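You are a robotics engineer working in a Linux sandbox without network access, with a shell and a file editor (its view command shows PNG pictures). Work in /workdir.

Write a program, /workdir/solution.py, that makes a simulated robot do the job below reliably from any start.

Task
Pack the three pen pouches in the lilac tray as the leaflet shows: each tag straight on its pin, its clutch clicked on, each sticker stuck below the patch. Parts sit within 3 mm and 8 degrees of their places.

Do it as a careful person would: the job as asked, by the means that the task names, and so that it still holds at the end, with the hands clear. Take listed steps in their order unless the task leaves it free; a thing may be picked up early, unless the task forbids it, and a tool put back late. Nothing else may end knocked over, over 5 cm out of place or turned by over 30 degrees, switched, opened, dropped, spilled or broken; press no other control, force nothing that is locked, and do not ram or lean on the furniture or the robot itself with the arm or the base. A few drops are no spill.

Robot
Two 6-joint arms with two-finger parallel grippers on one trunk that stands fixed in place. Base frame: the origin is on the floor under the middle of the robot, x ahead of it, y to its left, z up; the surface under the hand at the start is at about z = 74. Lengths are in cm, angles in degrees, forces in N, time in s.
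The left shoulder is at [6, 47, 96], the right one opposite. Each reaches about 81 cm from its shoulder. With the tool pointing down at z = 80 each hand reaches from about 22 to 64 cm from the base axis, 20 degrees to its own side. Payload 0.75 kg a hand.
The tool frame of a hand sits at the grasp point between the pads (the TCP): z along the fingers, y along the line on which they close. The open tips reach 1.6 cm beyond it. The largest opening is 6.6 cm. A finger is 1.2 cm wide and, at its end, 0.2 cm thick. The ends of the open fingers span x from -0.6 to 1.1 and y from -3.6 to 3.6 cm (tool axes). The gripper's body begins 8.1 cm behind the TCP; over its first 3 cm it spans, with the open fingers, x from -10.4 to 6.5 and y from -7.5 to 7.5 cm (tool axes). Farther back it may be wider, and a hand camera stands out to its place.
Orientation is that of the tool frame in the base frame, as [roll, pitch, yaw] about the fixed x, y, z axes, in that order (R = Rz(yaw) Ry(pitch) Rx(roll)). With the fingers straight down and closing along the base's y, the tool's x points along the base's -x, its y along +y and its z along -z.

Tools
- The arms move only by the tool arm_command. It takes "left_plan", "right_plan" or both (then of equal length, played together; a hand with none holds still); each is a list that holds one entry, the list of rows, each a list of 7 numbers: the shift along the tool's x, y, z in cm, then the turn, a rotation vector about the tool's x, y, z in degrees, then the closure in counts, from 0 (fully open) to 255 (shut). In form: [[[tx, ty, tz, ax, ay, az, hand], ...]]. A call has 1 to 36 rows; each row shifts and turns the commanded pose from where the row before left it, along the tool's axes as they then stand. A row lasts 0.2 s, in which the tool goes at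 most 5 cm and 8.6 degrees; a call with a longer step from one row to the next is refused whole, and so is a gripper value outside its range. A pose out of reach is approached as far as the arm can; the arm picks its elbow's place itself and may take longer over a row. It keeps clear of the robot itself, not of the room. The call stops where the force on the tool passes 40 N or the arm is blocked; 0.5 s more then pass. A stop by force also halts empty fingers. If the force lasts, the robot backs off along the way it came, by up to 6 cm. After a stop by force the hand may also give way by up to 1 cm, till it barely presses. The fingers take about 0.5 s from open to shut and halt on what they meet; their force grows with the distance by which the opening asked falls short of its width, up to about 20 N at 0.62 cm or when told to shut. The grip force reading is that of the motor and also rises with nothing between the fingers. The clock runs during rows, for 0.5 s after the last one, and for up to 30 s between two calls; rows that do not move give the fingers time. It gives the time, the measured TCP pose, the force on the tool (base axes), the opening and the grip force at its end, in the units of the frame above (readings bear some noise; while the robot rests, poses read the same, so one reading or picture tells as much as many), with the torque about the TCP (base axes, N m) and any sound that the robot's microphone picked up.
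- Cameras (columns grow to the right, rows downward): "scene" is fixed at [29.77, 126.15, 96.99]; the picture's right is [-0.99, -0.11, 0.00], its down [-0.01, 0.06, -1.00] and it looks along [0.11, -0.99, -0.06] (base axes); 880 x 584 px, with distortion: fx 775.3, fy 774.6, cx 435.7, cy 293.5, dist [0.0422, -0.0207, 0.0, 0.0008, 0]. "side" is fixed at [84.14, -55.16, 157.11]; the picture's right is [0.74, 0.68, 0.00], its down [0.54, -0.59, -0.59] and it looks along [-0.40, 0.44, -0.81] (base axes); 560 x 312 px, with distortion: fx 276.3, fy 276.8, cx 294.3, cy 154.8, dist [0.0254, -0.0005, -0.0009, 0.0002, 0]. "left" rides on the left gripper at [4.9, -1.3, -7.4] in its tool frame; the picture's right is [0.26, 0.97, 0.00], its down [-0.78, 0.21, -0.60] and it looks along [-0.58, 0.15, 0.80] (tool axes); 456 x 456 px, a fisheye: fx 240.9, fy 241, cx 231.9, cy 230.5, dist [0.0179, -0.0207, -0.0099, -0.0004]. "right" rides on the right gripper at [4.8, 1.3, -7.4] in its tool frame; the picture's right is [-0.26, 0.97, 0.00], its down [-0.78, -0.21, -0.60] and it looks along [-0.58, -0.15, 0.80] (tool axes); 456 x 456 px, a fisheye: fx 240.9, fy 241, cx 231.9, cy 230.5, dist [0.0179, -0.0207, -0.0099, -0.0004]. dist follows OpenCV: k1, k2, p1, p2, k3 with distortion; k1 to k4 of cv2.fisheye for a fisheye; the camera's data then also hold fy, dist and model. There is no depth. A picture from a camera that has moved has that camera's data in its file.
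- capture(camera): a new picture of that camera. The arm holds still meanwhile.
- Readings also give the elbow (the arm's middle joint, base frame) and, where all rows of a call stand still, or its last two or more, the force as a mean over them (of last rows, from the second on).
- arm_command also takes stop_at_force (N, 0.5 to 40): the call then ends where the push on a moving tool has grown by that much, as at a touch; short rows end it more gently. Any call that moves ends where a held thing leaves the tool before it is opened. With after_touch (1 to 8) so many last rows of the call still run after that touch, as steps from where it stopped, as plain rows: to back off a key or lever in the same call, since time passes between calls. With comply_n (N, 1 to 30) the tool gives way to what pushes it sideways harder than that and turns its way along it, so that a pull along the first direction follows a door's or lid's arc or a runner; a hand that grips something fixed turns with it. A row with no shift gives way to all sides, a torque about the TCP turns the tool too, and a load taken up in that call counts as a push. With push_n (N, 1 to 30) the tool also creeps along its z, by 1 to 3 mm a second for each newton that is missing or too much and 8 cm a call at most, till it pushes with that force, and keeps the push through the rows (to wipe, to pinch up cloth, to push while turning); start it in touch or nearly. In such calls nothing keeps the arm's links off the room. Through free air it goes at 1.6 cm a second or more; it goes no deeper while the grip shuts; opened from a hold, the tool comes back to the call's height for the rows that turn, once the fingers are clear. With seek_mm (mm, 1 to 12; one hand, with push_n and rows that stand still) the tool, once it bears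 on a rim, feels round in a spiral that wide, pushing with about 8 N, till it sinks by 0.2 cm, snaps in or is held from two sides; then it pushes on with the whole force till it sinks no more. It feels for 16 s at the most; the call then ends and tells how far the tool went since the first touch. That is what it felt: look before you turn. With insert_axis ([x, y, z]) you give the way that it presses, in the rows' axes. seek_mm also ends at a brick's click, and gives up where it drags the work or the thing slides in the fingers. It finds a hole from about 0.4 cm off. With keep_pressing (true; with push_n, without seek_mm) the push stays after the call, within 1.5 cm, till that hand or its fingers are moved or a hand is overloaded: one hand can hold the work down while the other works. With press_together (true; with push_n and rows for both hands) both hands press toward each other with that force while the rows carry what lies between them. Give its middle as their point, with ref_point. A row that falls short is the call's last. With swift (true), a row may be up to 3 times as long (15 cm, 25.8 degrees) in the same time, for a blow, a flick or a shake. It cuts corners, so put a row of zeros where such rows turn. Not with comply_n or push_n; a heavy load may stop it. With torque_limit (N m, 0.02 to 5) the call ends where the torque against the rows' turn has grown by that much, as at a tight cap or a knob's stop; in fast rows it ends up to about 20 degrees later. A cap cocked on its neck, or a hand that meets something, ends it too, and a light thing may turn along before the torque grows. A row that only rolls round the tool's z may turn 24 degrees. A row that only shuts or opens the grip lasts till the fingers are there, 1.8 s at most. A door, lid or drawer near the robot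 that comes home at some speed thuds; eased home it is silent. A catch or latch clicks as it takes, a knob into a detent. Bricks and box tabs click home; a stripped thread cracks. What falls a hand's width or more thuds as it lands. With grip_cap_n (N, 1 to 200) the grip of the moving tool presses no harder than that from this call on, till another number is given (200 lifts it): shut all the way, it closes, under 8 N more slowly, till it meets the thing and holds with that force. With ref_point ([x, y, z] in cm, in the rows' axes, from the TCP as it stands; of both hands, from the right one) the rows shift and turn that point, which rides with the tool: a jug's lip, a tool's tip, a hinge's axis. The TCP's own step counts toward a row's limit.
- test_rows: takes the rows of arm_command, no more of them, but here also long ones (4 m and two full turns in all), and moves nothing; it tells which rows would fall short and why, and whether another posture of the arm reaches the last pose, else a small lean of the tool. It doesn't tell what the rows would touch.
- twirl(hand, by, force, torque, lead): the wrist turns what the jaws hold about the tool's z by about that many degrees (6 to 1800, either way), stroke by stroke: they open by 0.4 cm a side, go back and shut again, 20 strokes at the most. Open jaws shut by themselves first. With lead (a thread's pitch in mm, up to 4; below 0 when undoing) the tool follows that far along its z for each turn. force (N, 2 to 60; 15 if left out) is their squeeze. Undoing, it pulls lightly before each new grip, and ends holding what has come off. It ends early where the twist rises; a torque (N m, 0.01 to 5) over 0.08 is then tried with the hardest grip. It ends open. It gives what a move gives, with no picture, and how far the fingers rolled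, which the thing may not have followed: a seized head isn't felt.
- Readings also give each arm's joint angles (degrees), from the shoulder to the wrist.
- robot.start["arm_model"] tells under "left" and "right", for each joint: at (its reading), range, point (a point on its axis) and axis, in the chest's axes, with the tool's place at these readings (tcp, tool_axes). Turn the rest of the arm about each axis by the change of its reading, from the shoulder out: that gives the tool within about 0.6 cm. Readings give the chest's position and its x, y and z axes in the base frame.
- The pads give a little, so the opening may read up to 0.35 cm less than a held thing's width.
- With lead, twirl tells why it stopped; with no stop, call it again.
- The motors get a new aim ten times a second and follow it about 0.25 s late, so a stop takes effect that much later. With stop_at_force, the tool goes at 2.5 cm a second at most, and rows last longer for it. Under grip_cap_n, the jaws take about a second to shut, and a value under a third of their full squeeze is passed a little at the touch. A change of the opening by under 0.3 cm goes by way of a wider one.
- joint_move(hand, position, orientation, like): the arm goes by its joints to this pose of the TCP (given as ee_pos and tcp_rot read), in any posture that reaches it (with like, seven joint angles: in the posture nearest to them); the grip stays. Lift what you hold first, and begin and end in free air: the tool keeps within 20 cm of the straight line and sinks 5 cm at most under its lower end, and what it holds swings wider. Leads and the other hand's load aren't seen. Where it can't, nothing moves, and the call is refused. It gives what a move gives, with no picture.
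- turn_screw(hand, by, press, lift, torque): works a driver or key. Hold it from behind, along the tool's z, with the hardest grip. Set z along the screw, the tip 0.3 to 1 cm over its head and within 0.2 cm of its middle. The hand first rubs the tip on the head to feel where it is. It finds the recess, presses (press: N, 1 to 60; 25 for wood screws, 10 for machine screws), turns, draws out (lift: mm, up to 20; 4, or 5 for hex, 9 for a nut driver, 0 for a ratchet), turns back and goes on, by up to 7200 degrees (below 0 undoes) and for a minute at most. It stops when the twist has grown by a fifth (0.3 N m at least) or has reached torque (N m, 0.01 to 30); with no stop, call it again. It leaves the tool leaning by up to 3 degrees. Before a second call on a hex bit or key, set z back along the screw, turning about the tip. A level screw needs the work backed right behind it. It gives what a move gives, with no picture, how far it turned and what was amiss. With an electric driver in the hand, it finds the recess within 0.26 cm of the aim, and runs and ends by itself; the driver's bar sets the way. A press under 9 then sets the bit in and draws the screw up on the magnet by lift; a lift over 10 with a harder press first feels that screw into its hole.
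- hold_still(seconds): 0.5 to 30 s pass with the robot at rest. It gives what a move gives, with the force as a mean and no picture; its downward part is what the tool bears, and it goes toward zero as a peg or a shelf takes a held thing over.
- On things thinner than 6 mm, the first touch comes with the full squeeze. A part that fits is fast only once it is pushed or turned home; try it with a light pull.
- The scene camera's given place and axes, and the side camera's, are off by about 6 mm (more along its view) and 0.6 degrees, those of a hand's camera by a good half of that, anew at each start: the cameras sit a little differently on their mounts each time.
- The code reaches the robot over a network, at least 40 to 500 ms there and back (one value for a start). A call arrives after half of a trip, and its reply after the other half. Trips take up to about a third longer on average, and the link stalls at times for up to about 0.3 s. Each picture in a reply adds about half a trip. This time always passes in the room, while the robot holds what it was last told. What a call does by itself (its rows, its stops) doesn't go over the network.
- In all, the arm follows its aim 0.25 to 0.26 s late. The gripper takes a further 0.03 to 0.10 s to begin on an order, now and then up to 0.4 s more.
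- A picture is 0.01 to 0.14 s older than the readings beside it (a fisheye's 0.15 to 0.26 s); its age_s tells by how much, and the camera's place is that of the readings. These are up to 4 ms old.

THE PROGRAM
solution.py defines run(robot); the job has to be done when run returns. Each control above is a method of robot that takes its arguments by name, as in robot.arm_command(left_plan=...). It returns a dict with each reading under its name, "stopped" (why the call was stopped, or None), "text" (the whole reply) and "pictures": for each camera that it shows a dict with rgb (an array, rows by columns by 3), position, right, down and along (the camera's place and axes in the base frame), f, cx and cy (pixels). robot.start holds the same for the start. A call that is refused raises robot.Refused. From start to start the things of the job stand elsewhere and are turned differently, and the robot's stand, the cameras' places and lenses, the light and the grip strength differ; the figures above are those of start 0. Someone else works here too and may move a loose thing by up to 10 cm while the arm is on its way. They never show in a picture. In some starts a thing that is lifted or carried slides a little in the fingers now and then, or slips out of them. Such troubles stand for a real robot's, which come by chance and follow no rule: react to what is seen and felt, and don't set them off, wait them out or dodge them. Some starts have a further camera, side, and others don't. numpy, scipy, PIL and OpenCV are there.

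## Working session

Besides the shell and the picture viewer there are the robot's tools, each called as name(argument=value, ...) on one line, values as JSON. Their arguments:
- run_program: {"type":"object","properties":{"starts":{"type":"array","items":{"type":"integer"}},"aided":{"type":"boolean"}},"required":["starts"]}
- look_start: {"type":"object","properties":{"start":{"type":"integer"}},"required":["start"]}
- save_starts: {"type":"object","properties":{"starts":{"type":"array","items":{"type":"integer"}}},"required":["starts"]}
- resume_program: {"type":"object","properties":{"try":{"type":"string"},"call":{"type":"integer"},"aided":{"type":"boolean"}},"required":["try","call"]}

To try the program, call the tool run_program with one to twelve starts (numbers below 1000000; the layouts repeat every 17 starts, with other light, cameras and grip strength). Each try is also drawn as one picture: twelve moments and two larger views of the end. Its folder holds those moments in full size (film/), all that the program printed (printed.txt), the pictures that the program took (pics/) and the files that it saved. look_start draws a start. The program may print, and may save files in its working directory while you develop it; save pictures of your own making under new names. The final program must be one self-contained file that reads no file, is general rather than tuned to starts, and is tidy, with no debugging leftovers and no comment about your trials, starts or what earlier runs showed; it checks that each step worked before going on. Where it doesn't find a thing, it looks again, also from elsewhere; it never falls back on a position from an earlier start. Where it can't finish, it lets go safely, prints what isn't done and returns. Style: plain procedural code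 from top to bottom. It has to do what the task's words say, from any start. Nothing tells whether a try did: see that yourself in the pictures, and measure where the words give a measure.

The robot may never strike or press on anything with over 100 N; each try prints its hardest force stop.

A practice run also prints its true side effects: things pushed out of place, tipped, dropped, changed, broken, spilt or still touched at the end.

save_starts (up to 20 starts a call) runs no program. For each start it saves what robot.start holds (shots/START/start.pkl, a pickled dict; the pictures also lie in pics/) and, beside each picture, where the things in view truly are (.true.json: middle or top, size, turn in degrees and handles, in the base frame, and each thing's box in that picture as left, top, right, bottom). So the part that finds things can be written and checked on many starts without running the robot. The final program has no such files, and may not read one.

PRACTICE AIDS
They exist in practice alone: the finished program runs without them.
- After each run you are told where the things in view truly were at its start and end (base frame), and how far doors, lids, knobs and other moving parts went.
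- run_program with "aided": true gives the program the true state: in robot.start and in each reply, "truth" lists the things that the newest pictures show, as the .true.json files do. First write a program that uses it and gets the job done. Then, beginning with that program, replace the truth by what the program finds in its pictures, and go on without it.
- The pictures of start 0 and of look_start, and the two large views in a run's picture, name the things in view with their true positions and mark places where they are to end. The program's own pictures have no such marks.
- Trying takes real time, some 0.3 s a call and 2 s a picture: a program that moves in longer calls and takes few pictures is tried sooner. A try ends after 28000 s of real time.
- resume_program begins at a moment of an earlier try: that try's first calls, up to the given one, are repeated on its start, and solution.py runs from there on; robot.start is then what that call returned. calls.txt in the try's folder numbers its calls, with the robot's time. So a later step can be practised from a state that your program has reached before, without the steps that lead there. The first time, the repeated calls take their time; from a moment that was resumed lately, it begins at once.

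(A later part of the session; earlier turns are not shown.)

```bash
cd /workdir && cat src/60_things.py src/70_kinds.py src/75_scene.py
```

```text
# ---------------------------------------------------------------- the things' shapes

# A pouch's, tag's or sticker's frame lies in the middle of its top, with x toward the pin or the hole.
# A clutch's frame lies in its middle, with z toward its dome.
POCKETS = {"red": -8.0, "blue": 0.0, "black": 8.0}
POUCH_HALF, POUCH_HEIGHT, PIN_HEIGHT = (8.25, 2.6), 3.2, 0.92
PIN_AT, PATCH_AT, STICKER_AT = 6.2, -0.4, -5.1
HOLE_AT, TAG_THICKNESS, STICKER_THICKNESS = 1.28, 0.1, 0.3
FOOT = np.array([0, 0, -0.65])

POUCH_HULL = np.vstack([oblong(0, 0, z, POUCH_HALF[0] - inset, POUCH_HALF[1] - inset, 1.5 - inset)[1::3]
                        for inset, drop in ((0.7, 0), (0.43, 0.05), (0.2, 0.2), (0.05, 0.43), (0, 0.7))
                        for z in (-drop, drop - POUCH_HEIGHT)])
TAG_HULL = np.vstack([oblong(0, 0, z, 2.73, 2.43, 0.9)[1::3] for z in (0, -TAG_THICKNESS)])
STICKER_HULL = np.vstack([circle(0, 0, z, 1.7)[::2] for z in (-0.03, -STICKER_THICKNESS)])
CLUTCH_HULL = np.vstack([circle(*FOOT, 0.75)] + [circle(0, 0, 0.65 - 0.2 * part ** 2, 0.75 * part) for part in (0.3, 0.6, 0.8, 1)])


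def free_arcs(discs, spacing, sign, holes=()):
    """The outline of a union of discs, without what lies in the holes."""
    rows = np.vstack([outline(circle(x, y, 0, radius), spacing, sign) for x, y, radius in discs])
    for x, y, radius in (*discs, *holes):
        rows = rows[np.hypot(rows[:, 0] - x, rows[:, 1] - y) > radius - 0.01]
    return rows


def both_edges(lines, half_width):
    """The two edges of dark lines."""
    across = half_width * lines[:, 3:] @ about_z(np.pi / 2).T
    return np.vstack([np.hstack([lines[:, :3] + sign * across, sign * lines[:, 3:]]) for sign in (1, -1)])


def leaf_lines():
    """The lines round a tag's four leaves."""
    leaf = np.vstack([(1.2, 0.56, 0), circle(2.03, 1.09, 0, 0.52)[np.r_[54:72, 0:18]],
                      circle(1.53, 1.75, 0, 0.52)[np.r_[70:72, 0:35]], (0.86, 1.15, 0)])
    lines = np.vstack([outline(leaf * (sx, sy, 1), 0.2, sx * sy) for sx in (1, -1) for sy in (1, -1)])
    return lines[np.hypot(lines[:, 0], lines[:, 1]) > 1.8]


PATCH_EDGES = outline(oblong(PATCH_AT, 0, 0, 1.75, 1.75, 0.02), 0.2)
DISC_EDGES = free_arcs([(0, 0, 1.58)], 0.14, -1)
MOON, MOON_BITE = (0.22, 0.06, 0.73), (0.42, -0.28, 0.62)
TAG_PRINT = np.vstack([free_arcs([(0, 0, 1.6)], 0.14, -1, [(HOLE_AT, 0, 0.45)]),
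                       free_arcs([MOON], 0.12, 1, [(*MOON_BITE[:2], 0.72)]),
                       [row for row in free_arcs([MOON_BITE], 0.12, -1) if np.hypot(*(row[:2] - MOON[:2])) < 0.6]])
TAG_EDGES = np.vstack([both_edges(leaf_lines(), 0.05), TAG_PRINT])
STICKER_RINGS = np.vstack([free_arcs([(0, 0, 0.92)], 0.14, 1), free_arcs([(0, 0, 1.56)], 0.14, -1)])


# ---------------------------------------------------------------- seeing the things

def fit_patch(view, guess, reach=1.0, tilt=0.005):
    """A pouch's pose from its white patch alone."""
    seeds = seek_outline(view, view.green, guess, PATCH_EDGES, reach, np.arange(-8, 9, 4) * DEG)
    fits = [fit_outline(view, view.green, seed, PATCH_EDGES, [0.5, 0.5, 0.5, tilt, tilt, 0.1], (5, 3, 2, 2)) for _, seed in seeds[:2]]
    fits = [fit for fit in fits if fit.share > 0.7 and fit.seen * fit.share > 0.5]
    return max(fits, key=lambda fit: fit.good.sum()).pose if fits else None


def top_colours(view, pose):
    """The colours that show of a pouch's top beside its patch, and those of the patch."""
    return [np.vstack([rgb[valid] for rgb, valid, _ in (plan_view(view, pose @ frame((x, 0, 0)), *half, 0.2) for x in places)])
            for places, half in (((4.5, -4.9), (2.5, 1.7)), ((PATCH_AT,), (1.5, 1.5)))]


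def headline_contrast(view, pose):
    """How much darker than its surroundings the arched headline looks that a patch bears on the pin's side."""
    across = np.linspace(-1.2, 1.2, 25)
    arches = [np.stack([PATCH_AT + along - 0.1 * across ** 2, across, 0 * across], axis=1) for along in (0.68, 1.0, 1.32)]
    pixels = project(view, apply(pose, arches))
    below, line, above = np.log(sample(view.green, pixels) + 5)
    valid = sample(view.clear, pixels).min(axis=0) > 0.9
    return ((below + above) / 2 - line)[valid].sum() / max(valid.sum(), 1)


def fit_whole_pouch(view, seed, turns):
    """A pouch's pose round a patch; the body's outline and the patch's headline tell which way it lies."""
    spread = [0.5, 0.5, 0.8, 0.15, 0.1, 0.1]
    patch = fit_outline(view, view.green, seed, PATCH_EDGES, spread, (4, 3, 2))
    if patch.share < 0.6 or patch.seen < 0.6:
        return None
    fits = []
    for turn in turns:
        pose = patch.pose @ level((PATCH_AT, 0, 0), turn * DEG) @ frame((-PATCH_AT, 0, 0))
        headline = headline_contrast(view, pose)
        for reaches in ((5, 3), (3, 2)):
            edges = np.vstack([PATCH_EDGES, silhouette(view, pose, POUCH_HULL, 0.3, -1)])
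            fit = fit_outline(view, view.green, pose, edges, spread, reaches, 5)
            pose = fit.pose
        fits.append((fit.good.sum() + 100 * headline, fit))
    fit, body = max(fits, key=lambda each: each[0])[1], slice(len(PATCH_EDGES), None)
    top, white = top_colours(view, fit.pose)
    sound = (fit.good[:len(PATCH_EDGES)].mean() > 0.5 and fit.good[body].sum() > 0.5 * fit.visible[body].sum() > 25
             and len(top) > 400 and len(white) > 60 and np.median(top[:, 1]) < 0.6 * np.percentile(white[:, 1], 75))
    return fit.pose if sound and tilt_of(fit.pose) < 40 * DEG else None


def see_pouch(job, view, guess, turns=(0, 180)):
    seeds = seek_outline(view, view.green, guess, PATCH_EDGES, 2.5, np.arange(-20, 21, 5) * DEG, 0.08)
    return fit_whole_pouch(view, seeds[0][1], turns) if seeds else None


def colour_of(view, pose):
    """A pouch's colour, from the least glaring parts of its top held against the white of its patch."""
    top, white = top_colours(view, pose)
    red, _, blue = (np.median(top[np.argsort(top[:, 1])[:len(top) // 2]], axis=0) + 15) / np.percentile(white, 75, axis=0)
    return "red" if red > 1.35 * blue else "blue" if blue > 1.35 * red else "black"


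def see_tag(job, view, guess):
    fits = []
    for _, seed in seek_outline(view, view.grey, guess, TAG_PRINT, 1.5, np.arange(-42, 43, 6) * DEG)[:1]:
        for _ in range(2):
            rough = fit_outline(view, view.grey, seed, TAG_PRINT, [0.5, 0.5, 0.6, 0.2, 0.25, 0.15], (6, 4, 2), 5)
            seeds = seek_outline(view, view.grey, rough.pose, TAG_EDGES, 0.2, np.arange(-9, 10, 3) * DEG)
            seed = seeds[0][1] if seeds else rough.pose
            fits.append(fit_outline(view, view.grey, seed, TAG_EDGES, [0.3, 0.3, 0.3, 0.1, 0.1, 0.1], (4, 2, 2), 5))
            seed = fits[-1].pose
    fits = [fit for fit in fits if fit.share > 0.72 and fit.seen > 0.55]
    return min(fits, key=lambda fit: fit.miss).pose if fits else None


def ring_profile(view, pose, radii):
    """The brightness round a sticker, degree by degree, less its mean."""
    angles = np.arange(360) * DEG
    pixels = project(view, apply(pose, np.multiply.outer(radii, np.stack([np.cos(angles), np.sin(angles), 0 * angles], axis=1))))
    light, valid = np.log(sample(view.grey, pixels) + 5).mean(axis=0), sample(view.clear, pixels).min(axis=0) > 0.9
    return (light - light[valid].sum() / max(valid.sum(), 1)) * valid


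def see_sticker(job, view, guess):
    """A sticker's pose; its eight spokes give the turn nearest to the guess.  Under glare only its rim shows."""
    for _, seed in seek_outline(view, view.grey, guess, STICKER_RINGS, 1.5)[:2]:
        fit = fit_outline(view, view.grey, seed, STICKER_RINGS, [0.5, 0.5, 0.5, 0.1, 0.1, 0], (4, 3, 2, 2), 5)
        if fit.share > 0.75 and fit.seen > 0.6:
            spokes = -ring_profile(view, fit.pose, np.linspace(0.35, 0.62, 5)) @ np.exp(8j * np.arange(360) * DEG)
            return fit.pose @ level(ORIGIN, np.angle(spokes) / 8)
    rim = silhouette(view, guess, STICKER_HULL, 0.14)
    for _, seed in seek_outline(view, view.grey, guess, rim, 1.0)[:1]:
        fit = fit_outline(view, view.grey, seed, rim, [0.5, 0.5, 0.2, 0.02, 0.02, 0], (4, 3, 2))
        glare = plan_view(view, fit.pose, 1, 1, 0.1)[0].mean(axis=2)
        if fit.share > 0.55 and fit.seen > 0.6 and np.median(glare) > 215:
            return fit.pose
    return None


def fit_clutch(view, pose, spread, rounds=((8, 4), (3, 2))):
    bare = altered(view, clear=view.lens)
    for reaches in rounds:
        fit = fit_outline(bare, view.yellow, pose, silhouette(view, pose, CLUTCH_HULL, 0.08), spread, reaches, 1.5)
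        pose = fit.pose
    return fit


def clutch_pose(place, tilt, yaw=0.0):
    """A clutch whose dome is tipped from upright by tilt toward the heading yaw."""
    return frame(place, about_z(yaw) @ about_y(tilt))


def yellow_contours(view):
    """The outlines of yellow areas, by several standards."""
    red, green, blue = np.moveaxis(blurred(view.rgb, 0.8) + 1, 2, 0)
    for limit in (0.38, 0.54, 0.26):
        mask = np.uint8((blue < limit * green) & (green > 0.64 * red) & (green < 1.35 * red) & (green > 35) & (view.lens > 0))
        yield from cv2.findContours(cv2.morphologyEx(mask, cv2.MORPH_CLOSE, np.ones((3, 3))), cv2.RETR_EXTERNAL, cv2.CHAIN_APPROX_NONE)[0]


def yellow_blobs(job, view):
    """The middles of the yellow things of a clutch's size."""
    places, ground = [], blocks_of(job, []) + [block(pouch.pose, POUCH_HALF) for pouch in things_of(job, POUCH)]
    floors = sorted({each.top for each in ground}, reverse=True)
    for contour in yellow_contours(view):
        moments = cv2.moments(cv2.convexHull(contour))
        if moments["m00"] < 15 or cv2.contourArea(contour) < 0.6 * moments["m00"]:
            continue
        middle = np.array([moments["m10"], moments["m01"]]) / moments["m00"]
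        options = np.array([on_level(view, middle, floor + 0.7) for floor in floors])
        place = options[np.argmin(np.abs(heights(ground, options) - floors) > 0.05)]
        width = view.focal[0] * 1.65 / np.linalg.norm(place - view.pose[:3, 3])
        sides = np.array(cv2.minAreaRect(contour)[1]) + 1
        if (0.6 * width < sides.min() and sides.max() < 1.6 * width and sample(view.clear, middle) > 0.9 and rays(view, middle)[2] < -0.35
                and all(np.linalg.norm(place - other) > 1.2 for other in places)):
            places.append(place)
    return places


def hole_contrast(view, pose):
    """How much darker the middle of a clutch's foot looks than the ring round it."""
    middle, ring = (sample(view.grey, project(view, apply(pose, circle(*FOOT, radius)))) for radius in (0.08, 0.47))
    return 1 - middle.mean() / (np.percentile(ring, 25) + 1)


def rim_contrast(view, pose):
    """How much the brightness changes where a clutch's side meets the end that faces the camera."""
    eye = apply(inverse(pose), view.pose[:3, 3])
    rim, inward = (0.45, -1) if eye[2] > 0 else (FOOT[2], 1)
    near = circle(0, 0, 0, 1) @ eye > 0.7 * np.hypot(*eye[:2])
    end, side = (np.log(sample(view.green, project(view, apply(pose, points[near]))) + 3)
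                 for points in (circle(0, 0, rim + 0.08 * (eye[2] > 0), 0.55), circle(0, 0, rim + 0.25 * inward, 0.75)))
    return min(abs(np.median(end - side)), 0.8)


def see_clutch(job, view, guess):
    """A clutch's pose near a guess: upright, upside down or on its side."""
    places = [place for place in yellow_blobs(job, view) if np.linalg.norm(place - guess[:3, 3]) < 3]
    if not places:
        return None
    place, options = min(places, key=lambda place: np.linalg.norm(place - guess[:3, 3])), []
    for tilt, yaw in [(0, 0), (180, 0)] + [(90, yaw) for yaw in range(0, 360, 30)]:
        middle = on_level(view, project(view, place), place[2] + (0.05 if tilt == 90 else -0.05))
        spread = [0.01, 0.3, 0.3, 0.25, 0.01, 0] if tilt == 90 else [0.3, 0.3, 0.01, 0.01, 0.01, 0]
        fit = fit_clutch(view, clutch_pose(middle, tilt * DEG, yaw * DEG), spread)
        sight = view.pose[:3, 3] - middle
        facing, hole = -fit.pose[:3, 2] @ sight / np.linalg.norm(sight), hole_contrast(view, fit.pose)
        evidence = 0 if facing < 0.3 else 0.5 if hole < 0.25 else -0.5
        options.append((fit.miss + evidence - 0.3 * rim_contrast(view, fit.pose) - 0.05 * (fit.pose[:3, 2] @ guess[:3, 2] > 0.8), fit))
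    fit = min(options, key=lambda option: option[0])[1]
    return fit.pose if fit.share > 0.45 else None


def spot_discs(job, view, reach):
    """The tags and stickers that a picture shows on rails, on the board, on the table or on pouches."""
    eye, pouches, fits = view.pose[:3, 3], things_of(job, POUCH), []
    for height, handicap in ((RAIL + 0.15, 0), (BOARD - 0.3, 0.06), (1.9, 0)):
        for score, seed in seek_outline(view, view.grey, level((*eye[:2], height)), DISC_EDGES, reach, cell=0.12)[:12]:
            if score < 0.4 or height > 0 and not any(apart(pouch.pose, seed) < 10 for pouch in pouches):
                continue
            sticker = fit_outline(view, view.grey, seed, STICKER_RINGS, [0.5, 0.5, 0.3, 0.05, 0.05, 0], (3, 2), 5)
            tags = [fit_outline(view, view.grey, turned, TAG_PRINT, [0.5, 0.5, 0.5, 0.08, 0.08, 0.15], (3, 2), 5)
                    for _, turned in seek_outline(view, view.grey, seed, TAG_PRINT, 0.3, np.arange(0, 360, 10) * DEG)[:1]]
            fits += [(fit.miss + handicap, kind, fit.pose) for kind, fit in ((STICKER, sticker), *product([TAG], tags))
                     if fit.share > 0.88 and fit.seen > 0.7]
    found = []
    for _, kind, pose in sorted(fits, key=lambda fit: fit[0]):
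        pixel = project(view, pose[:3, 3])
        if all(np.hypot(*(on_level(view, pixel, other[2, 3]) - other[:3, 3])[:2]) > 1.5 for _, other in found):
            found.append((kind, pose))
    return found


def spot_things(job, view):
    """The kind and pose of everything that a picture shows on the table."""
    eye = view.pose[:3, 3]
    reach = min(28, 1.5 * eye[2] + 3)
    found = [(CLUTCH, level(place)) for place in yellow_blobs(job, view)] + spot_discs(job, view, reach)
    for score, seed in seek_outline(view, view.green, level((*eye[:2], 1.4)), PATCH_EDGES, reach, np.arange(0, 90, 10) * DEG, 0.14)[:6]:
        if score > 0.4:
            found.append((POUCH, fit_whole_pouch(view, seed, (0, 90, 180, 270))))
    return [(kind, pose) for kind, pose in found if pose is not None and TABLE - 1 < pose[2, 3] < 6
            and (WORK_AREA[0] - 3 < pose[:2, 3]).all() and (pose[:2, 3] < WORK_AREA[1] + 3).all()
            and np.hypot(*(pose[:2, 3] - eye[:2])) < 1.3 * reach]


# ---------------------------------------------------------------- how each kind of thing is handled

def edge_grip(depth, yaw, pitch):
    """Fingertips that reach depth below the middle of a thin thing and meet its edge squarely."""
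    lean = abs(pitch)
    behind, ahead = np.array((11, 20) if pitch >= 0 else (20, 11)) * DEG
    first = -depth * np.tan(lean + behind)
    last = min(depth / np.tan(lean + 1e-3), 0.98 / np.cos(lean) - depth * np.tan(lean - ahead))
    along = np.sign(pitch) * (0.49 * np.cos(lean) - (first + last) / 2)
    return level(ORIGIN, yaw) @ pointing((along, 0, 0.49 * np.sin(lean) - depth), 0, pitch)


def new_kind(name, grips, **facts):
    """hull, parts: its shape; grips: cost and fingertip pose in its frame; opening, width: the fingers' gap before
    and in the grip; lead: the point that is aimed; hover: the height for aiming; tolerance: how well it is aimed."""
    return SimpleNamespace(name=name, grip_costs=np.array([cost for cost, _ in grips]),
                           grips=np.array([grip for _, grip in grips]), **facts)


TAG_DIAGONALS = (51.3, -51.3, 128.7, -128.7)              # the headings at which the pads meet two leaves' tips squarely
POUCH = new_kind(
    "pouch", [((x / 4) ** 2, pointing((x, 0, -1.4), yaw * DEG, pitch * DEG))
              for x, yaw, pitch in product((0, -2, 2, -4, 4), (0, 180), range(-30, 41, 10))],
    hull=POUCH_HULL, parts=[(ORIGIN, POUCH_HALF), ((PIN_AT, 0, PIN_HEIGHT), (0.2, 0.2))], see=see_pouch,
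    opening=FULL_OPENING, width=(4.8, 5.5), lead=ORIGIN, hover=1.8, tolerance=0.11, turns=[0])
TAG = new_kind(
    "tag", [(cost, raised(edge_grip(depth, yaw * DEG, pitch * DEG), -TAG_THICKNESS / 2))
            for (cost, depth), yaw, pitch in product(((0, 0.45), (4, 0.05)), TAG_DIAGONALS, range(-20, 46, 5))],
    hull=TAG_HULL, parts=[(ORIGIN, (2.7, 2.4))], see=see_tag,
    opening=FULL_OPENING, width=(5.5, 6.15), lead=np.array([HOLE_AT, 0, 0]), hover=1.5, tolerance=0.06, turns=[0])
CLUTCH = new_kind(
    "clutch", [(0, backed(pointing(ORIGIN, 0, pitch * DEG), -0.12)) for pitch in range(-180, 180, 10)]
    + [(3, frame(rotation=about_x(roll * DEG)) @ backed(pointing(ORIGIN), -0.12)) for roll in (90, -90)],
    hull=CLUTCH_HULL, parts=[((0, 0, 0.7), (0.8, 0.8))], see=see_clutch,
    opening=2.7, width=(1.1, 1.65), lead=FOOT, hover=1.4, tolerance=0.045, turns=range(0, 360, 15))
STICKER = new_kind(
    "sticker", [((np.sin(yaw * DEG) / 0.6) ** 2, raised(edge_grip(0.13, yaw * DEG, pitch * DEG), -STICKER_THICKNESS / 2))
                for yaw, pitch in product(range(-180, 180, 10), range(-20, 46, 5))],
    hull=STICKER_HULL, parts=[(ORIGIN, (1.7, 1.7))], see=see_sticker,
    opening=4.8, width=(2.95, 3.5), lead=ORIGIN, hover=0.9, tolerance=0.07, turns=[0])
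PINCH = new_kind("pinch", [(0, shifted(edge_grip(0.5, 0, pitch * DEG), (3.4, 0, 0.05))) for pitch in range(0, 46, 5)])
KINDS = (POUCH, TAG, CLUTCH, STICKER)
MOUNTS = {"tag": level((PIN_AT - HOLE_AT, 0, TAG_THICKNESS)), "clutch": level((PIN_AT, 0, TAG_THICKNESS - FOOT[2])),
          "sticker": level((STICKER_AT, 0, STICKER_THICKNESS))}


# ---------------------------------------------------------------- what is known to lie where

def new_job(robot):
    arms = {hand: new_arm(robot, hand) for hand in HANDS}
    return SimpleNamespace(arms=arms, working=arms["left"], tray=np.eye(4), rails=[], things=[], hint=ORIGIN, searches=0,
                           mishaps=[])


def things_of(job, kind):
    return [thing for thing in job.things if thing.kind is kind]


def others(job, thing):
    return [each for each in job.things if each is not thing]


def placed(job, kind, colour):
    """The thing of this kind that has been seen in its place on or as the pouch of this colour, or None."""
    return next((thing for thing in things_of(job, kind) if thing.home == colour), None)


def goal_of(job, kind, colour):
    if kind is POUCH:
        return job.tray @ frame((0, POCKETS[colour], POCKET_FLOOR + POUCH_HEIGHT))
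    return placed(job, POUCH, colour).pose @ MOUNTS[kind.name]


def is_over_tray(job, pose):
    return (np.abs(apply(inverse(job.tray), pose[:3, 3])[:2]) < TRAY_HALF).all()


def settled(pose):
    """A measured pose, made level where it nearly is."""
    return level(pose[:3, 3], yaw_of(pose)) if tilt_of(pose) < 5 * DEG else pose


def forget(job, thing, place):
    job.things, job.hint = others(job, thing), place


def note_things(job, view):
    """Add what a picture shows to what is known; a nearer sight replaces a farther one."""
    for kind, pose in spot_things(job, view):
        distance = np.linalg.norm(pose[:3, 3] - view.pose[:3, 3])
        thing = next((each for each in things_of(job, kind) if apart(each.pose, pose) < (2 if kind is CLUTCH else 3.3)), None)
        if thing is None:
            thing = SimpleNamespace(kind=kind, home=None, distance=np.inf, failures=0)
            job.things.append(thing)
        if distance < thing.distance and not thing.home:
            thing.pose, thing.distance = settled(pose), distance
            thing.colour = colour_of(view, pose) if kind is POUCH else None
            note_rail(job, thing)


def all_known(job, kind):
    things = things_of(job, kind)
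    return len({thing.colour for thing in things} if kind is POUCH else things) >= len(POCKETS)


def search(job, kinds):
    """Look over the table, starting where something was last missed, till all things of these kinds are known.

    Each search looks from other angles than the one before.
    """
    places = [np.array([x, y, BOARD]) for x in (-8, 10) for y in (-40, -22, 0, 22, 40)]
    swing, job.searches = (0, 25, -25)[job.searches % 3], job.searches + 1
    place = np.r_[np.clip(job.hint[:2], *WORK_AREA), BOARD]
    while not all(all_known(job, kind) for kind in kinds):
        note_things(job, look_at(job, place, 13, swing))
        if not places:
            break
        place = places.pop(int(np.argmin([np.linalg.norm(each - job.hint) + np.linalg.norm(each - place) for each in places])))


def note_rail(job, thing):
    """The tags and the stickers start out on narrow rails, with their rims free on both sides."""
    rail = level((*thing.pose[:2, 3], RAIL))
    if (thing.kind in (TAG, STICKER) and abs(thing.pose[2, 3] - RAIL) < 0.7 and not is_over_tray(job, rail)
            and thing.pose[2, 2] > 0.99):
        job.rails = [each for each in job.rails if apart(inverse(each.into), rail) > 3.3]
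        job.rails.append(block(rail, (3.5, 1.3 if thing.kind is TAG else 1.0)))


def sight_tray(job, view):
    """Measure the tray anew, as it may have been moved; the answer is the move, or None if it isn't made out."""
    view = altered(view, clear=view.clear.copy())
    for pouch in things_of(job, POUCH):
        mask_out(view, apply(pouch.pose, POUCH_HULL))
    fit = fit_outline(view, view.grey, job.tray, TRAY_EDGES, [0.5, 0.5, 0.1, 0.003, 0.003, 0.03], (5, 3, 2))
    if fit.share < 0.7 or fit.good.sum() < 30:
        guess = search_tray(view, job.tray[:3, 3], 12)
        fit = None if guess is None else fit_tray(view, guess)
    if fit is None:
        return None
    move = settled(fit.pose) @ inverse(job.tray)
    job.tray = move @ job.tray
    for thing in job.things:
        if thing.home:
            thing.pose = move @ thing.pose
    return move


def sight_pouch(job, view, pouch):
    """Measure a packed pouch anew by its patch; the answer is its move, or None if the patch isn't made out."""
    pose = fit_patch(view, pouch.pose)
    if pose is None:
        return None
    move = settled(pose) @ inverse(pouch.pose)
    for thing in job.things:
        if thing.home == pouch.home:
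            thing.pose = move @ thing.pose
    return move
```

```bash
cd /workdir && cat src/80_plan.py
```

```text
# ---------------------------------------------------------------- planning

HAND_OVER = 4.0                       # the cost of putting a thing down on its way, to take it anew


def variants(kind, poses):
    """The poses in which a thing would look the same."""
    return poses[..., None, :, :] @ np.array([level(ORIGIN, turn * DEG) for turn in kind.turns])


def holding_costs(job, kind, poses):
    """What it costs to hold a thing in each of these poses, with each grip and each arm."""
    up = np.einsum("...k,gkj->...gj", poses[..., 2, :3], kind.grips[:, :3, :3])
    pitch = np.arctan2(-up[..., 0], -up[..., 2]) / DEG
    usable = np.nonzero((-39 < pitch) & (pitch < 47) & (np.abs(up[..., 1]) < 0.22))
    tips = poses[usable[:-1]] @ kind.grips[usable[-1]]
    costs = np.full((*pitch.shape, len(job.arms)), np.inf)
    costs[usable] = np.transpose([strain(arm, tips) + ((pitch[usable] - 8) / 40) ** 2 for arm in job.arms.values()])
    return costs + kind.grip_costs[:, None] / 2


def crowding(job, thing, pose, grip, putting):
    """A cost for holding a thing in this pose among the others; endless where the hand doesn't fit."""
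    blocks = blocks_of(job, others(job, thing))
    points = apply(pose @ grip, np.vstack([finger_points(gap) for gap in (thing.kind.opening, thing.kind.width[0] + 0.3)]))
    fingers = clearance(blocks, points + (0, 0, 0.55))
    body = body_clearance(job, blocks_of(job, others(job, thing) + [altered(thing, pose=pose)]), pose @ grip)
    if fingers < 0 or body < 0.6 or not putting and clearance(blocks, points) < -0.15:
        return np.inf
    return 2 * max(0, 0.7 - fingers) + max(0, 2.5 - body) / 2


def misgivings(job, tip):
    """For each arm, a cost for a pose like those in which it has failed before."""
    return np.array([sum(3.0 for failed, pose in job.mishaps
                         if failed is arm and apart(pose, tip) < 3 and np.linalg.norm(turn_between(pose, tip)) < 14 * DEG)
                     for arm in job.arms.values()])


def cheapest_way(taking, putting, tolls):
    """The cheapest chain from site 0 of taking to site 0 of putting: its cost, and each leg's sites, grip and arm."""
    to_go = np.r_[0, np.full(len(tolls), np.inf)]
    for _ in range(4):
        onward = putting + to_go[:, None, None]
        totals = taking + onward.min(axis=0)
        to_go[1:] = totals[1:].min(axis=(1, 2)) + tolls
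    legs, site = [], 0
    while np.isfinite(totals[0].min()) and (site or not legs):
        grip, arm = np.unravel_index(np.argmin(totals[site]), totals.shape[1:])
        legs.append((site, np.argmin(onward[:, grip, arm]), grip, arm))
        site = legs[-1][1]
    return totals[0].min(), legs


def plan(job, thing, goal, stages=()):
    """The first move of the cheapest way to take a thing to a goal.

    Each stage is a pose in which the thing may be let go on the way and the pose in which it then lies.
    Only the holds of the best way so far are checked for room, till that way stays the best.
    """
    kind = thing.kind
    sites = np.array([[thing.pose] + [rest for _, rest in stages], [goal] + [end for end, _ in stages]])
    poses = variants(kind, sites)
    costs = holding_costs(job, kind, poses)
    best, checked = costs.min(axis=2), set()
    tolls = np.array([HAND_OVER + (apart(thing.pose, end) + apart(end, goal)) / 50 for end, _ in stages])
    for _ in range(500):
        cost, legs = cheapest_way(*best, tolls)
        if not legs:
            break
        holds = [(putting, site, np.argmin(costs[putting, site, :, grip, arm]), grip)
                 for *ends, grip, arm in legs for putting, site in enumerate(ends)]
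        if checked.issuperset(holds):
            _, site, grip, arm = legs[0]
            return SimpleNamespace(thing=thing, arm=job.arms[HANDS[arm]], grip=kind.grips[grip], cost=cost, direct=site == 0,
                                   start=poses[holds[0][:3]], end=poses[holds[1][:3]],
                                   rest=sites[0, site] if site else poses[holds[1][:3]])
        for hold in set(holds) - checked:
            pose, grip = poses[hold[:3]], kind.grips[hold[3]]
            costs[hold] += crowding(job, thing, pose, grip, hold[0]) + misgivings(job, pose @ grip)
            best[hold[:2]] = costs[hold[:2]].min(axis=0)
            checked.add(hold)
    return None


def free_spots(job, thing, half, yaws, spacing=2.5):
    """Level poses on the bare table or board with room for a rectangle."""
    blocks, spots = blocks_of(job, others(job, thing)), []
    places = lattice(15, 45, spacing).reshape(-1, 3) - (0.7, 0, 0)
    for yaw in yaws:
        points = places[:, None] + lattice(*half, 0.7).reshape(-1, 3) @ about_z(yaw * DEG).T
        ground = heights(blocks, points)
        free = ((np.ptp(ground, axis=1) < 0.05) & (ground[:, 0] < BOARD + 0.05)
                & (points[..., 0].min(axis=1) > WORK_AREA[0, 0]) & (points[..., 0].max(axis=1) < LEAFLET_FOOT - 2))
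        spots += [level((x, y, z), yaw * DEG) for (x, y, _), z in zip(places[free], ground[free, 0])]
    return spots


def is_vacant(job, thing, pose, half, floor):
    return heights(blocks_of(job, others(job, thing)), apply(pose, lattice(*half, 0.7))).max() < floor + 0.3


def pouch_stages(job, pouch):
    """A pouch can wait in a free pocket, either way round, or on a bare spot."""
    pockets = [goal_of(job, POUCH, colour) @ level(ORIGIN, yaw) for colour in POCKETS for yaw in (0, np.pi)]
    poses = ([pocket for pocket in pockets if is_vacant(job, pouch, pocket, (7.7, 2.1), POCKET_FLOOR)]
             + [raised(spot, POUCH_HEIGHT) for spot in free_spots(job, pouch, (9.1, 3.5), range(0, 360, 30))])
    return list(zip(poses, poses))


def tag_stages(job, tag):
    """A tag can wait on a free rail, on a bare spot, or on a packed pouch with two leaves' tips reaching over its sides."""
    spots = [inverse(rail.into) @ level(ORIGIN, yaw) for rail in job.rails for yaw in (0, np.pi)]
    spots += [pouch.pose @ level((STICKER_AT, 0, 0), (diagonal + turn) * DEG) for pouch in things_of(job, POUCH) if pouch.home
              for diagonal, turn in product(TAG_DIAGONALS, (-12, 0, 12))]
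    spots = [spot for spot in spots if is_vacant(job, tag, spot, (2.8, 2.8), spot[2, 3])]
    return [(raised(spot, TAG_THICKNESS),) * 2 for spot in spots + free_spots(job, tag, (4.2, 4.2), range(0, 360, 45), 5)]


def clutch_stages(job, clutch):
    """A clutch can wait on a bare spot.  Let go 20 degrees short of lying or of standing, it falls the rest of the way."""
    stages = [(raised(spot, -FOOT[2]),) * 2 for spot in free_spots(job, clutch, (2.1, 2.1), [0])]
    if tilt_of(clutch.pose) > 45 * DEG:
        lifts = {tilt: -apply(clutch_pose(ORIGIN, tilt * DEG), CLUTCH_HULL)[:, 2].min() for tilt in (0, 20, 90, 110, 180)}
        ways = [((180, 180), 0)] + list(product(((110, 90), (90, 90), (20, 0)), range(0, 360, 45)))
        for spot, (tilts, yaw) in product(free_spots(job, clutch, (2.8, 2.8), [0], 5), ways):
            stages.append([clutch_pose(raised(spot, lifts[tilt])[:3, 3], tilt * DEG, yaw * DEG) for tilt in tilts])
    return stages


def plan_for(job, thing, colour):
    goal = goal_of(job, thing.kind, colour)
    if thing.kind is POUCH and (thing.colour != colour or not is_vacant(job, thing, goal, (7.7, 2.1), POCKET_FLOOR)):
        return None
    move = plan(job, thing, goal)
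    stages = {"pouch": pouch_stages, "tag": tag_stages, "clutch": clutch_stages}.get(thing.kind.name)
    if stages and (move is None or move.cost > HAND_OVER + 2):
        move = plan(job, thing, goal, stages(job, thing))
    return move and altered(move, colour=colour if move.direct else None)


def open_places(job, kind):
    """The colours that are ready for a thing of this kind, those farthest from where such things lie first."""
    needs = {"pouch": [], "tag": [POUCH], "clutch": [POUCH, TAG], "sticker": [POUCH]}[kind.name]
    colours = [colour for colour in POCKETS if not placed(job, kind, colour) and all(placed(job, need, colour) for need in needs)]
    loose = [thing.pose for thing in things_of(job, kind) if not thing.home]
    return sorted(colours, key=lambda colour: -sum(apart(pose, goal_of(job, kind, colour)) for pose in loose))


def next_move(job, kind):
    """The best move for a kind of thing; what lies astray on the tray goes first."""
    loose = [thing for thing in things_of(job, kind) if not thing.home and thing.failures < 5]
    astray = [thing for thing in loose if is_over_tray(job, thing.pose)]
    for things, colour in product((astray, loose), open_places(job, kind)):
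        moves = [move for move in (plan_for(job, thing, colour) for thing in things) if move]
        if moves:
            return min(moves, key=lambda move: move.cost + 2 * move.thing.failures)
    return None
```

```bash
cd /workdir && cat src/85_handle.py
```

```text
# ---------------------------------------------------------------- picking and placing

PATCH_MARKS = oblong(PATCH_AT, 0, 0, 2.1, 2.1, 0.1)[::6]
# Where the clutch is aimed, try after try, from where the pin seems to be: along and across the camera's view.
PIN_SEARCH = 0.09 * np.array([(0, 0, 0), (-1, 0, 0), (1, 0, 0), (-2, 0, 0), (2, 0, 0), (0, 1, 0), (0, -1, 0),
                              (-1, 1, 0), (1, -1, 0), (-1, -1, 0), (1, 1, 0), (0, 0, 0)])


def holds(arm, kind):
    return kind.width[0] < arm.opening < kind.width[1]


def finger_room(job, thing, tip):
    """How far fingers that hold a thing at this pose stay from all else; below nought they would touch first."""
    return clearance(blocks_of(job, others(job, thing)), apply(tip, finger_points(thing.kind.width[0] + 0.4)))


def find_again(job, move):
    """Look at a thing from close above its grip; True if it lies as planned."""
    arm, thing, kind = move.arm, move.thing, move.thing.kind
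    for lift in (3, 6.5):
        travel(job, arm, viewpoint(job, arm, move.start @ move.grip, apply(thing.pose, kind.hull), lift))
        view = look(arm)
        pose = kind.see(job, view, thing.pose)
        if pose is not None:
            break
    else:
        forget(job, thing, thing.pose[:3, 3])
        note_things(job, view)
        return False
    planned, colour = move.start, thing.colour
    thing.pose, thing.distance = settled(pose), 0
    thing.colour = colour_of(view, pose) if kind is POUCH else None
    note_rail(job, thing)
    move.start = min(variants(kind, thing.pose), key=lambda each: np.linalg.norm(turn_between(planned, each)))
    return (thing.colour == colour and apart(move.start, planned) < 1.5 and abs(move.start - planned)[2, 3] < 0.8
            and np.linalg.norm(turn_between(planned, move.start)) < 14 * DEG)


def reach_down(job, move, tip):
    """Lower the open fingers round a thing; True if they stand at the depth of its grip.

    A thin thing that lies flat is taken with the fingertips resting on the ground beside it.
    """
    arm, kind, depth = move.arm, move.thing.kind, tip[2, 3]
    if not (travel(job, arm, raised(tip, 2.6)) and home_in(arm, tip[:3, 3] + (0, 0, 1.0), tolerance=0.2 if kind is POUCH else 0.12)):
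        return False
    if kind in (TAG, STICKER) and finger_room(altered(job, rails=[]), move.thing, raised(tip, -0.3)) < 0:
        sink_to(arm, depth - 0.4, push=1.5, step=0.22)
    elif kind is STICKER:
        sink_to(arm, depth, step=0.3, within=0.1, still=6)
    else:
        sink_to(arm, depth + 0.05, step=0.5)
    return place_of(arm)[2] < depth + 0.3


def pick(job, move):
    """Take a thing up; the answer is its pose in the fingertips' frame, or None."""
    arm, thing, kind = move.arm, move.thing, move.thing.kind
    if arm.closure != closure_for(kind.opening):
        set_fingers(arm, kind.opening)
    if not find_again(job, move):
        return None
    tip = move.start @ move.grip
    if reach_down(job, move, tip):
        for squeeze in (7, 20) if kind is TAG else (20,):
            set_fingers(arm, 0, squeeze)
    held = frame(apply(inverse(tip_pose(arm)), tip[:3, 3]) * (1, 0, 1)) @ inverse(move.grip)
    if arm.closure == 255 and holds(arm, kind) and rise(arm, 2.5) and holds(arm, kind):
        job.things = others(job, thing)
        return held
    thing.failures += 1
    job.mishaps.append((arm, tip))
    let_go(arm, kind.opening)
    return None


def let_go(arm, opening):
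    arm.load = []
    set_fingers(arm, opening)
    rise(arm, 2.5)


def see_held(job, view, kind, held):
    """A held thing's pose in the fingertips' frame, as the picture shows it; a small tilt is taken for noise."""
    tip = view.pose @ view.tips
    if kind is CLUTCH:
        fit = fit_clutch(view, tip @ held, [0.3, 0.3, 0.08, 0.02, 0.02, 0])
        pose = fit.pose if fit.share > 0.5 else None
    else:
        pose = see_pouch(job, view, tip @ held, [0]) if kind is POUCH else kind.see(job, view, tip @ held)
    if pose is None:
        return held
    seen = inverse(tip) @ pose
    change = inverse(held) @ seen
    if tilt_of(change) > (6 if kind is POUCH else 4) * DEG:
        return seen
    if kind is not POUCH or abs(yaw_of(change)) > 3 * DEG:
        held = held @ level(ORIGIN, yaw_of(change))
    return shifted(held, apply(seen, kind.lead) - apply(held, kind.lead))


def lies_true(job, move, held, goal):
    """Whether a new picture shows the held thing level and right over its goal."""
    kind, view = move.thing.kind, look(move.arm)
    pose = inverse(goal) @ view.pose @ view.tips @ see_held(job, view, kind, held)
    return np.hypot(*(apply(pose, kind.lead) - kind.lead)[:2]) < 0.2 and tilt_of(pose) < 12 * DEG and abs(yaw_of(pose)) < 6 * DEG


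def click_on(arm, foot, seat):
    """Feel a clutch onto the pin's tip and push it home; True once it has clicked."""
    arm.heard = ""
    sink_to(arm, seat[2] + 1.0, foot, push=2.5, step=0.3)
    sink_to(arm, seat[2] + 0.35, foot, push=2.5, step=0.2)
    for _ in range(10 if place_of(arm, foot)[2] < seat[2] + 0.55 else 0):
        if "snap" in arm.heard or arm.force[2] > arm.drag + 9:
            break
        slide(arm, (0, 0, -0.25))
    return "snap" in arm.heard


def lower(job, move, held, goal, attempt):
    """Bring a held thing down onto its goal; True once it is there."""
    arm, thing, kind = move.arm, move.thing, move.thing.kind
    lead, target = apply(held, kind.lead), apply(goal, kind.lead)
    if kind is CLUTCH and move.colour:
        target += about_z(yaw_of(camera_pose(arm)[:, [2]])) @ PIN_SEARCH[attempt]
    if not home_in(arm, target + (0, 0, kind.hover), lead, kind.tolerance if move.colour else 0.12):
        return False
    if kind is CLUTCH and move.colour:
        return click_on(arm, lead, target)
    rest = target[2] + max(0, -finger_room(job, thing, goal @ inverse(held)))
    sink_to(arm, rest + (0.3 if kind is STICKER else 0), lead, push=3, step=0.4)
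    if move.colour and kind is not POUCH and not lies_true(job, move, held, goal):
        return False
    if kind is STICKER:
        sink_to(arm, rest - 0.3, lead, push=4, step=0.2)
    return place_of(arm, lead)[2] < rest + 0.4


def deliver(job, move, held):
    """Carry a held thing to the move's end and set it down; True if it got there."""
    arm, thing, kind, goal = move.arm, move.thing, move.thing.kind, move.end
    pouch = placed(job, POUCH, move.colour) if move.colour and kind is not POUCH else None
    marks = apply(pouch.pose, PATCH_MARKS) if pouch else apply(goal, lattice(3, 3, 3)).reshape(-1, 3)
    tip, unseen = goal @ move.grip, 0
    for attempt in range(len(PIN_SEARCH) if pouch and kind is CLUTCH else 4):
        arm.load = [apply(held, kind.hull)]
        travel(job, arm, viewpoint(job, arm, tip, marks, kind.hover + 1.2 + 2 * unseen))
        if not holds(arm, kind):
            return False
        view = look(arm)
        held = see_held(job, view, kind, held)
        mask_out(view, apply(view.pose @ view.tips @ held, kind.hull))
        moved = sight_pouch(job, view, pouch) if pouch else sight_tray(job, view) if kind is POUCH and is_over_tray(job, goal) else np.eye(4)
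        if moved is None and pouch and unseen:
            moved = sight_tray(job, view)
        if moved is None and unseen < 2:
            unseen += 1
            continue
        goal = goal if moved is None else moved @ goal
        turned = goal @ inverse(held)
        tip = turned if np.isfinite(strain(arm, turned)) and body_clearance(job, blocks_of(job, job.things), turned) > 0.3 else goal @ move.grip
        thing.pose = goal
        if travel(job, arm, raised(tip, kind.hover + 1.7)) and holds(arm, kind) and lower(job, move, held, goal, attempt):
            return True
        if not holds(arm, kind):
            return False
        rise(arm, 2)
    return False


def press_down(job, arm, sticker):
    """Press a sticker's middle with the shut fingertips."""
    set_fingers(arm, 0)
    corner = finger_corners(0)[0, 0] * (1, 0, 1)
    corner = corner[np.argmin((corner @ arm.meant.T)[:, 2])] * (abs(arm.meant[2, 0]) > 0.05)
    if home_in(arm, sticker.pose[:3, 3] + (0, 0, 0.8), corner, 0.35):
        sink_to(arm, sticker.pose[2, 3] - 0.8, corner, push=5, step=0.35)
    rise(arm, 2.5)
    set_fingers(arm, STICKER.opening)


def carry_out(job, move):
    """Pick a thing up and put it where the move ends, or else back where it lay."""
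    arm, thing, kind = move.arm, move.thing, move.thing.kind
    held = pick(job, move)
    if held is None:
        return
    done = deliver(job, move, held)
    if not done and holds(arm, kind):
        thing.failures += 1
        job.mishaps.append((arm, move.end @ move.grip))
        move = altered(move, end=move.start, rest=move.start, colour=None)
        done = deliver(job, move, held)
    if not done and holds(arm, kind):
        sink_to(arm, TABLE, push=3)
    lost_at, arm.heard = place_of(arm), ""
    let_go(arm, kind.opening)
    if not done:
        return forget(job, thing, lost_at)
    thing.pose = thing.pose @ inverse(move.end) @ move.rest
    job.things.append(thing)
    if move.colour and kind is CLUTCH:
        thing.home = None if "pop" in arm.heard else move.colour
    elif move.colour:
        if kind is STICKER:
            press_down(job, arm, thing)
        check(job, thing, move.colour, arm)
    thing.failures += bool(move.colour and not thing.home)


# ---------------------------------------------------------------- checking

def is_in_place(thing, miss):
    """Whether a thing that lies like this from its goal may stay; a tag on its pin can be turned straight later."""
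    kind = thing.kind
    shift = apply(miss, kind.lead) - kind.lead
    reach = 0.29 if kind is POUCH or thing.failures > 1 else 0.22
    return (tilt_of(miss) < 8 * DEG and abs(yaw_of(miss)) < (16 if kind is TAG else 6.5) * DEG
            and np.hypot(*shift[:2]) < reach and abs(shift[2]) < 0.4)


def check(job, thing, colour, arm=None):
    """Look whether a thing is in its place, from near where an arm stands and then from elsewhere."""
    kind, pouch = thing.kind, placed(job, POUCH, colour)
    clutch = placed(job, CLUTCH, colour) if kind is TAG else None
    marks = np.vstack([apply(thing.pose, kind.hull), apply((pouch or thing).pose, PATCH_MARKS)])
    for swing in (None, 0, 30, -30)[arm is None:]:
        if swing is None:
            travel(job, arm, viewpoint(job, arm, frame(place_of(arm), arm.meant), marks, 0.5))
        view = look(arm) if swing is None else look_at(job, marks.mean(axis=0), 5, swing)
        base = sight_tray(job, view) if kind is POUCH else sight_pouch(job, view, pouch)
        if clutch:
            mask_out(view, apply(clutch.pose, CLUTCH_HULL))
        pose = kind.see(job, view, thing.pose)
        if pose is not None and (base is not None or kind is POUCH):
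            break
    if pose is not None:
        thing.pose = settled(pose)
        thing.home = colour if clutch or is_in_place(thing, inverse(goal_of(job, kind, colour)) @ pose) else None
    elif not clutch:
        forget(job, thing, thing.pose[:3, 3])


def is_askew(job, tag):
    return bool(tag.home) and abs(yaw_of(inverse(goal_of(job, TAG, tag.home)) @ tag.pose)) > 5.5 * DEG


def straighten(job, tag):
    """Pinch a pouch at its tag's rear leaves: the tag is barely narrower than the pouch, so this turns it straight."""
    pouch = placed(job, POUCH, tag.home)
    costs = holding_costs(job, PINCH, pouch.pose[None])[0]
    grip, hand = np.unravel_index(np.argmin(costs), costs.shape)
    arm, grip = job.arms[HANDS[hand]], PINCH.grips[grip]
    set_fingers(arm, FULL_OPENING)
    travel(job, arm, viewpoint(job, arm, pouch.pose @ grip, apply(pouch.pose, PATCH_MARKS), 3))
    if sight_pouch(job, look(arm), pouch) is not None:
        tip = pouch.pose @ grip
        if (travel(job, arm, raised(tip, 2.8)) and home_in(arm, tip[:3, 3] + (0, 0, 1.2), tolerance=0.1)
                and sink_to(arm, tip[2, 3], push=3, step=0.4)):
            set_fingers(arm, 0, 7)
        let_go(arm, FULL_OPENING)
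    check(job, tag, tag.home, arm)


def review(job, kinds):
    """Look once more at the placed things of these kinds, and turn tags straight that have swivelled."""
    for kind, colour in product(kinds, POCKETS):
        if placed(job, kind, colour):
            check(job, placed(job, kind, colour), colour)
    for tag in things_of(job, TAG) * 3:
        if is_askew(job, tag):
            straighten(job, tag)


def do_step(job, kind):
    """Put all things of one kind in their places."""
    searches = 0
    for _ in range(40):
        if not open_places(job, kind):
            break
        move = next_move(job, kind) if searches or all_known(job, kind) else None
        if move:
            carry_out(job, move)
        elif searches < 4:
            searches += 1
            if all_known(job, kind):
                job.things = [thing for thing in job.things if thing.home or thing.kind is not kind]
            search(job, [kind])
        else:
            break


def pack(job):
    """Follow the leaflet: pouches, tags, clutches, stickers."""
    if not (find_tray(job) and all(calibrate(job, arm) for arm in job.arms.values())):
        return print("The tray wasn't made out.")
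    job.hint = np.array([0, 25, 0])
    search(job, KINDS)
    for kind, reviewed in ((POUCH, []), (TAG, []), (CLUTCH, [TAG]), (STICKER, [TAG, STICKER])):
        do_step(job, kind)
        review(job, reviewed)
    if open_places(job, STICKER):
        do_step(job, STICKER)


def withdraw(job):
    """Set down what is still held, and take the hand well clear."""
    arm = job.working
    if arm and arm.load:
        sink_to(arm, TABLE, push=3)
        let_go(arm, FULL_OPENING)
    if arm:
        park(job, arm)


def run(robot):
    job = new_job(robot)
    try:
        pack(job)
    except robot.Refused as refusal:
        print("The robot refused a move:", refusal)
    withdraw(job)
    for kind, colour in product(KINDS, POCKETS):
        if not placed(job, kind, colour):
            print(f"Not done: the {colour} pouch" + ("" if kind is POUCH else f"'s {kind.name}") + " isn't in its place.")
    for tag in things_of(job, TAG):
        if is_askew(job, tag):
            print(f"Not done: the {tag.home} pouch's tag isn't quite straight.")
```

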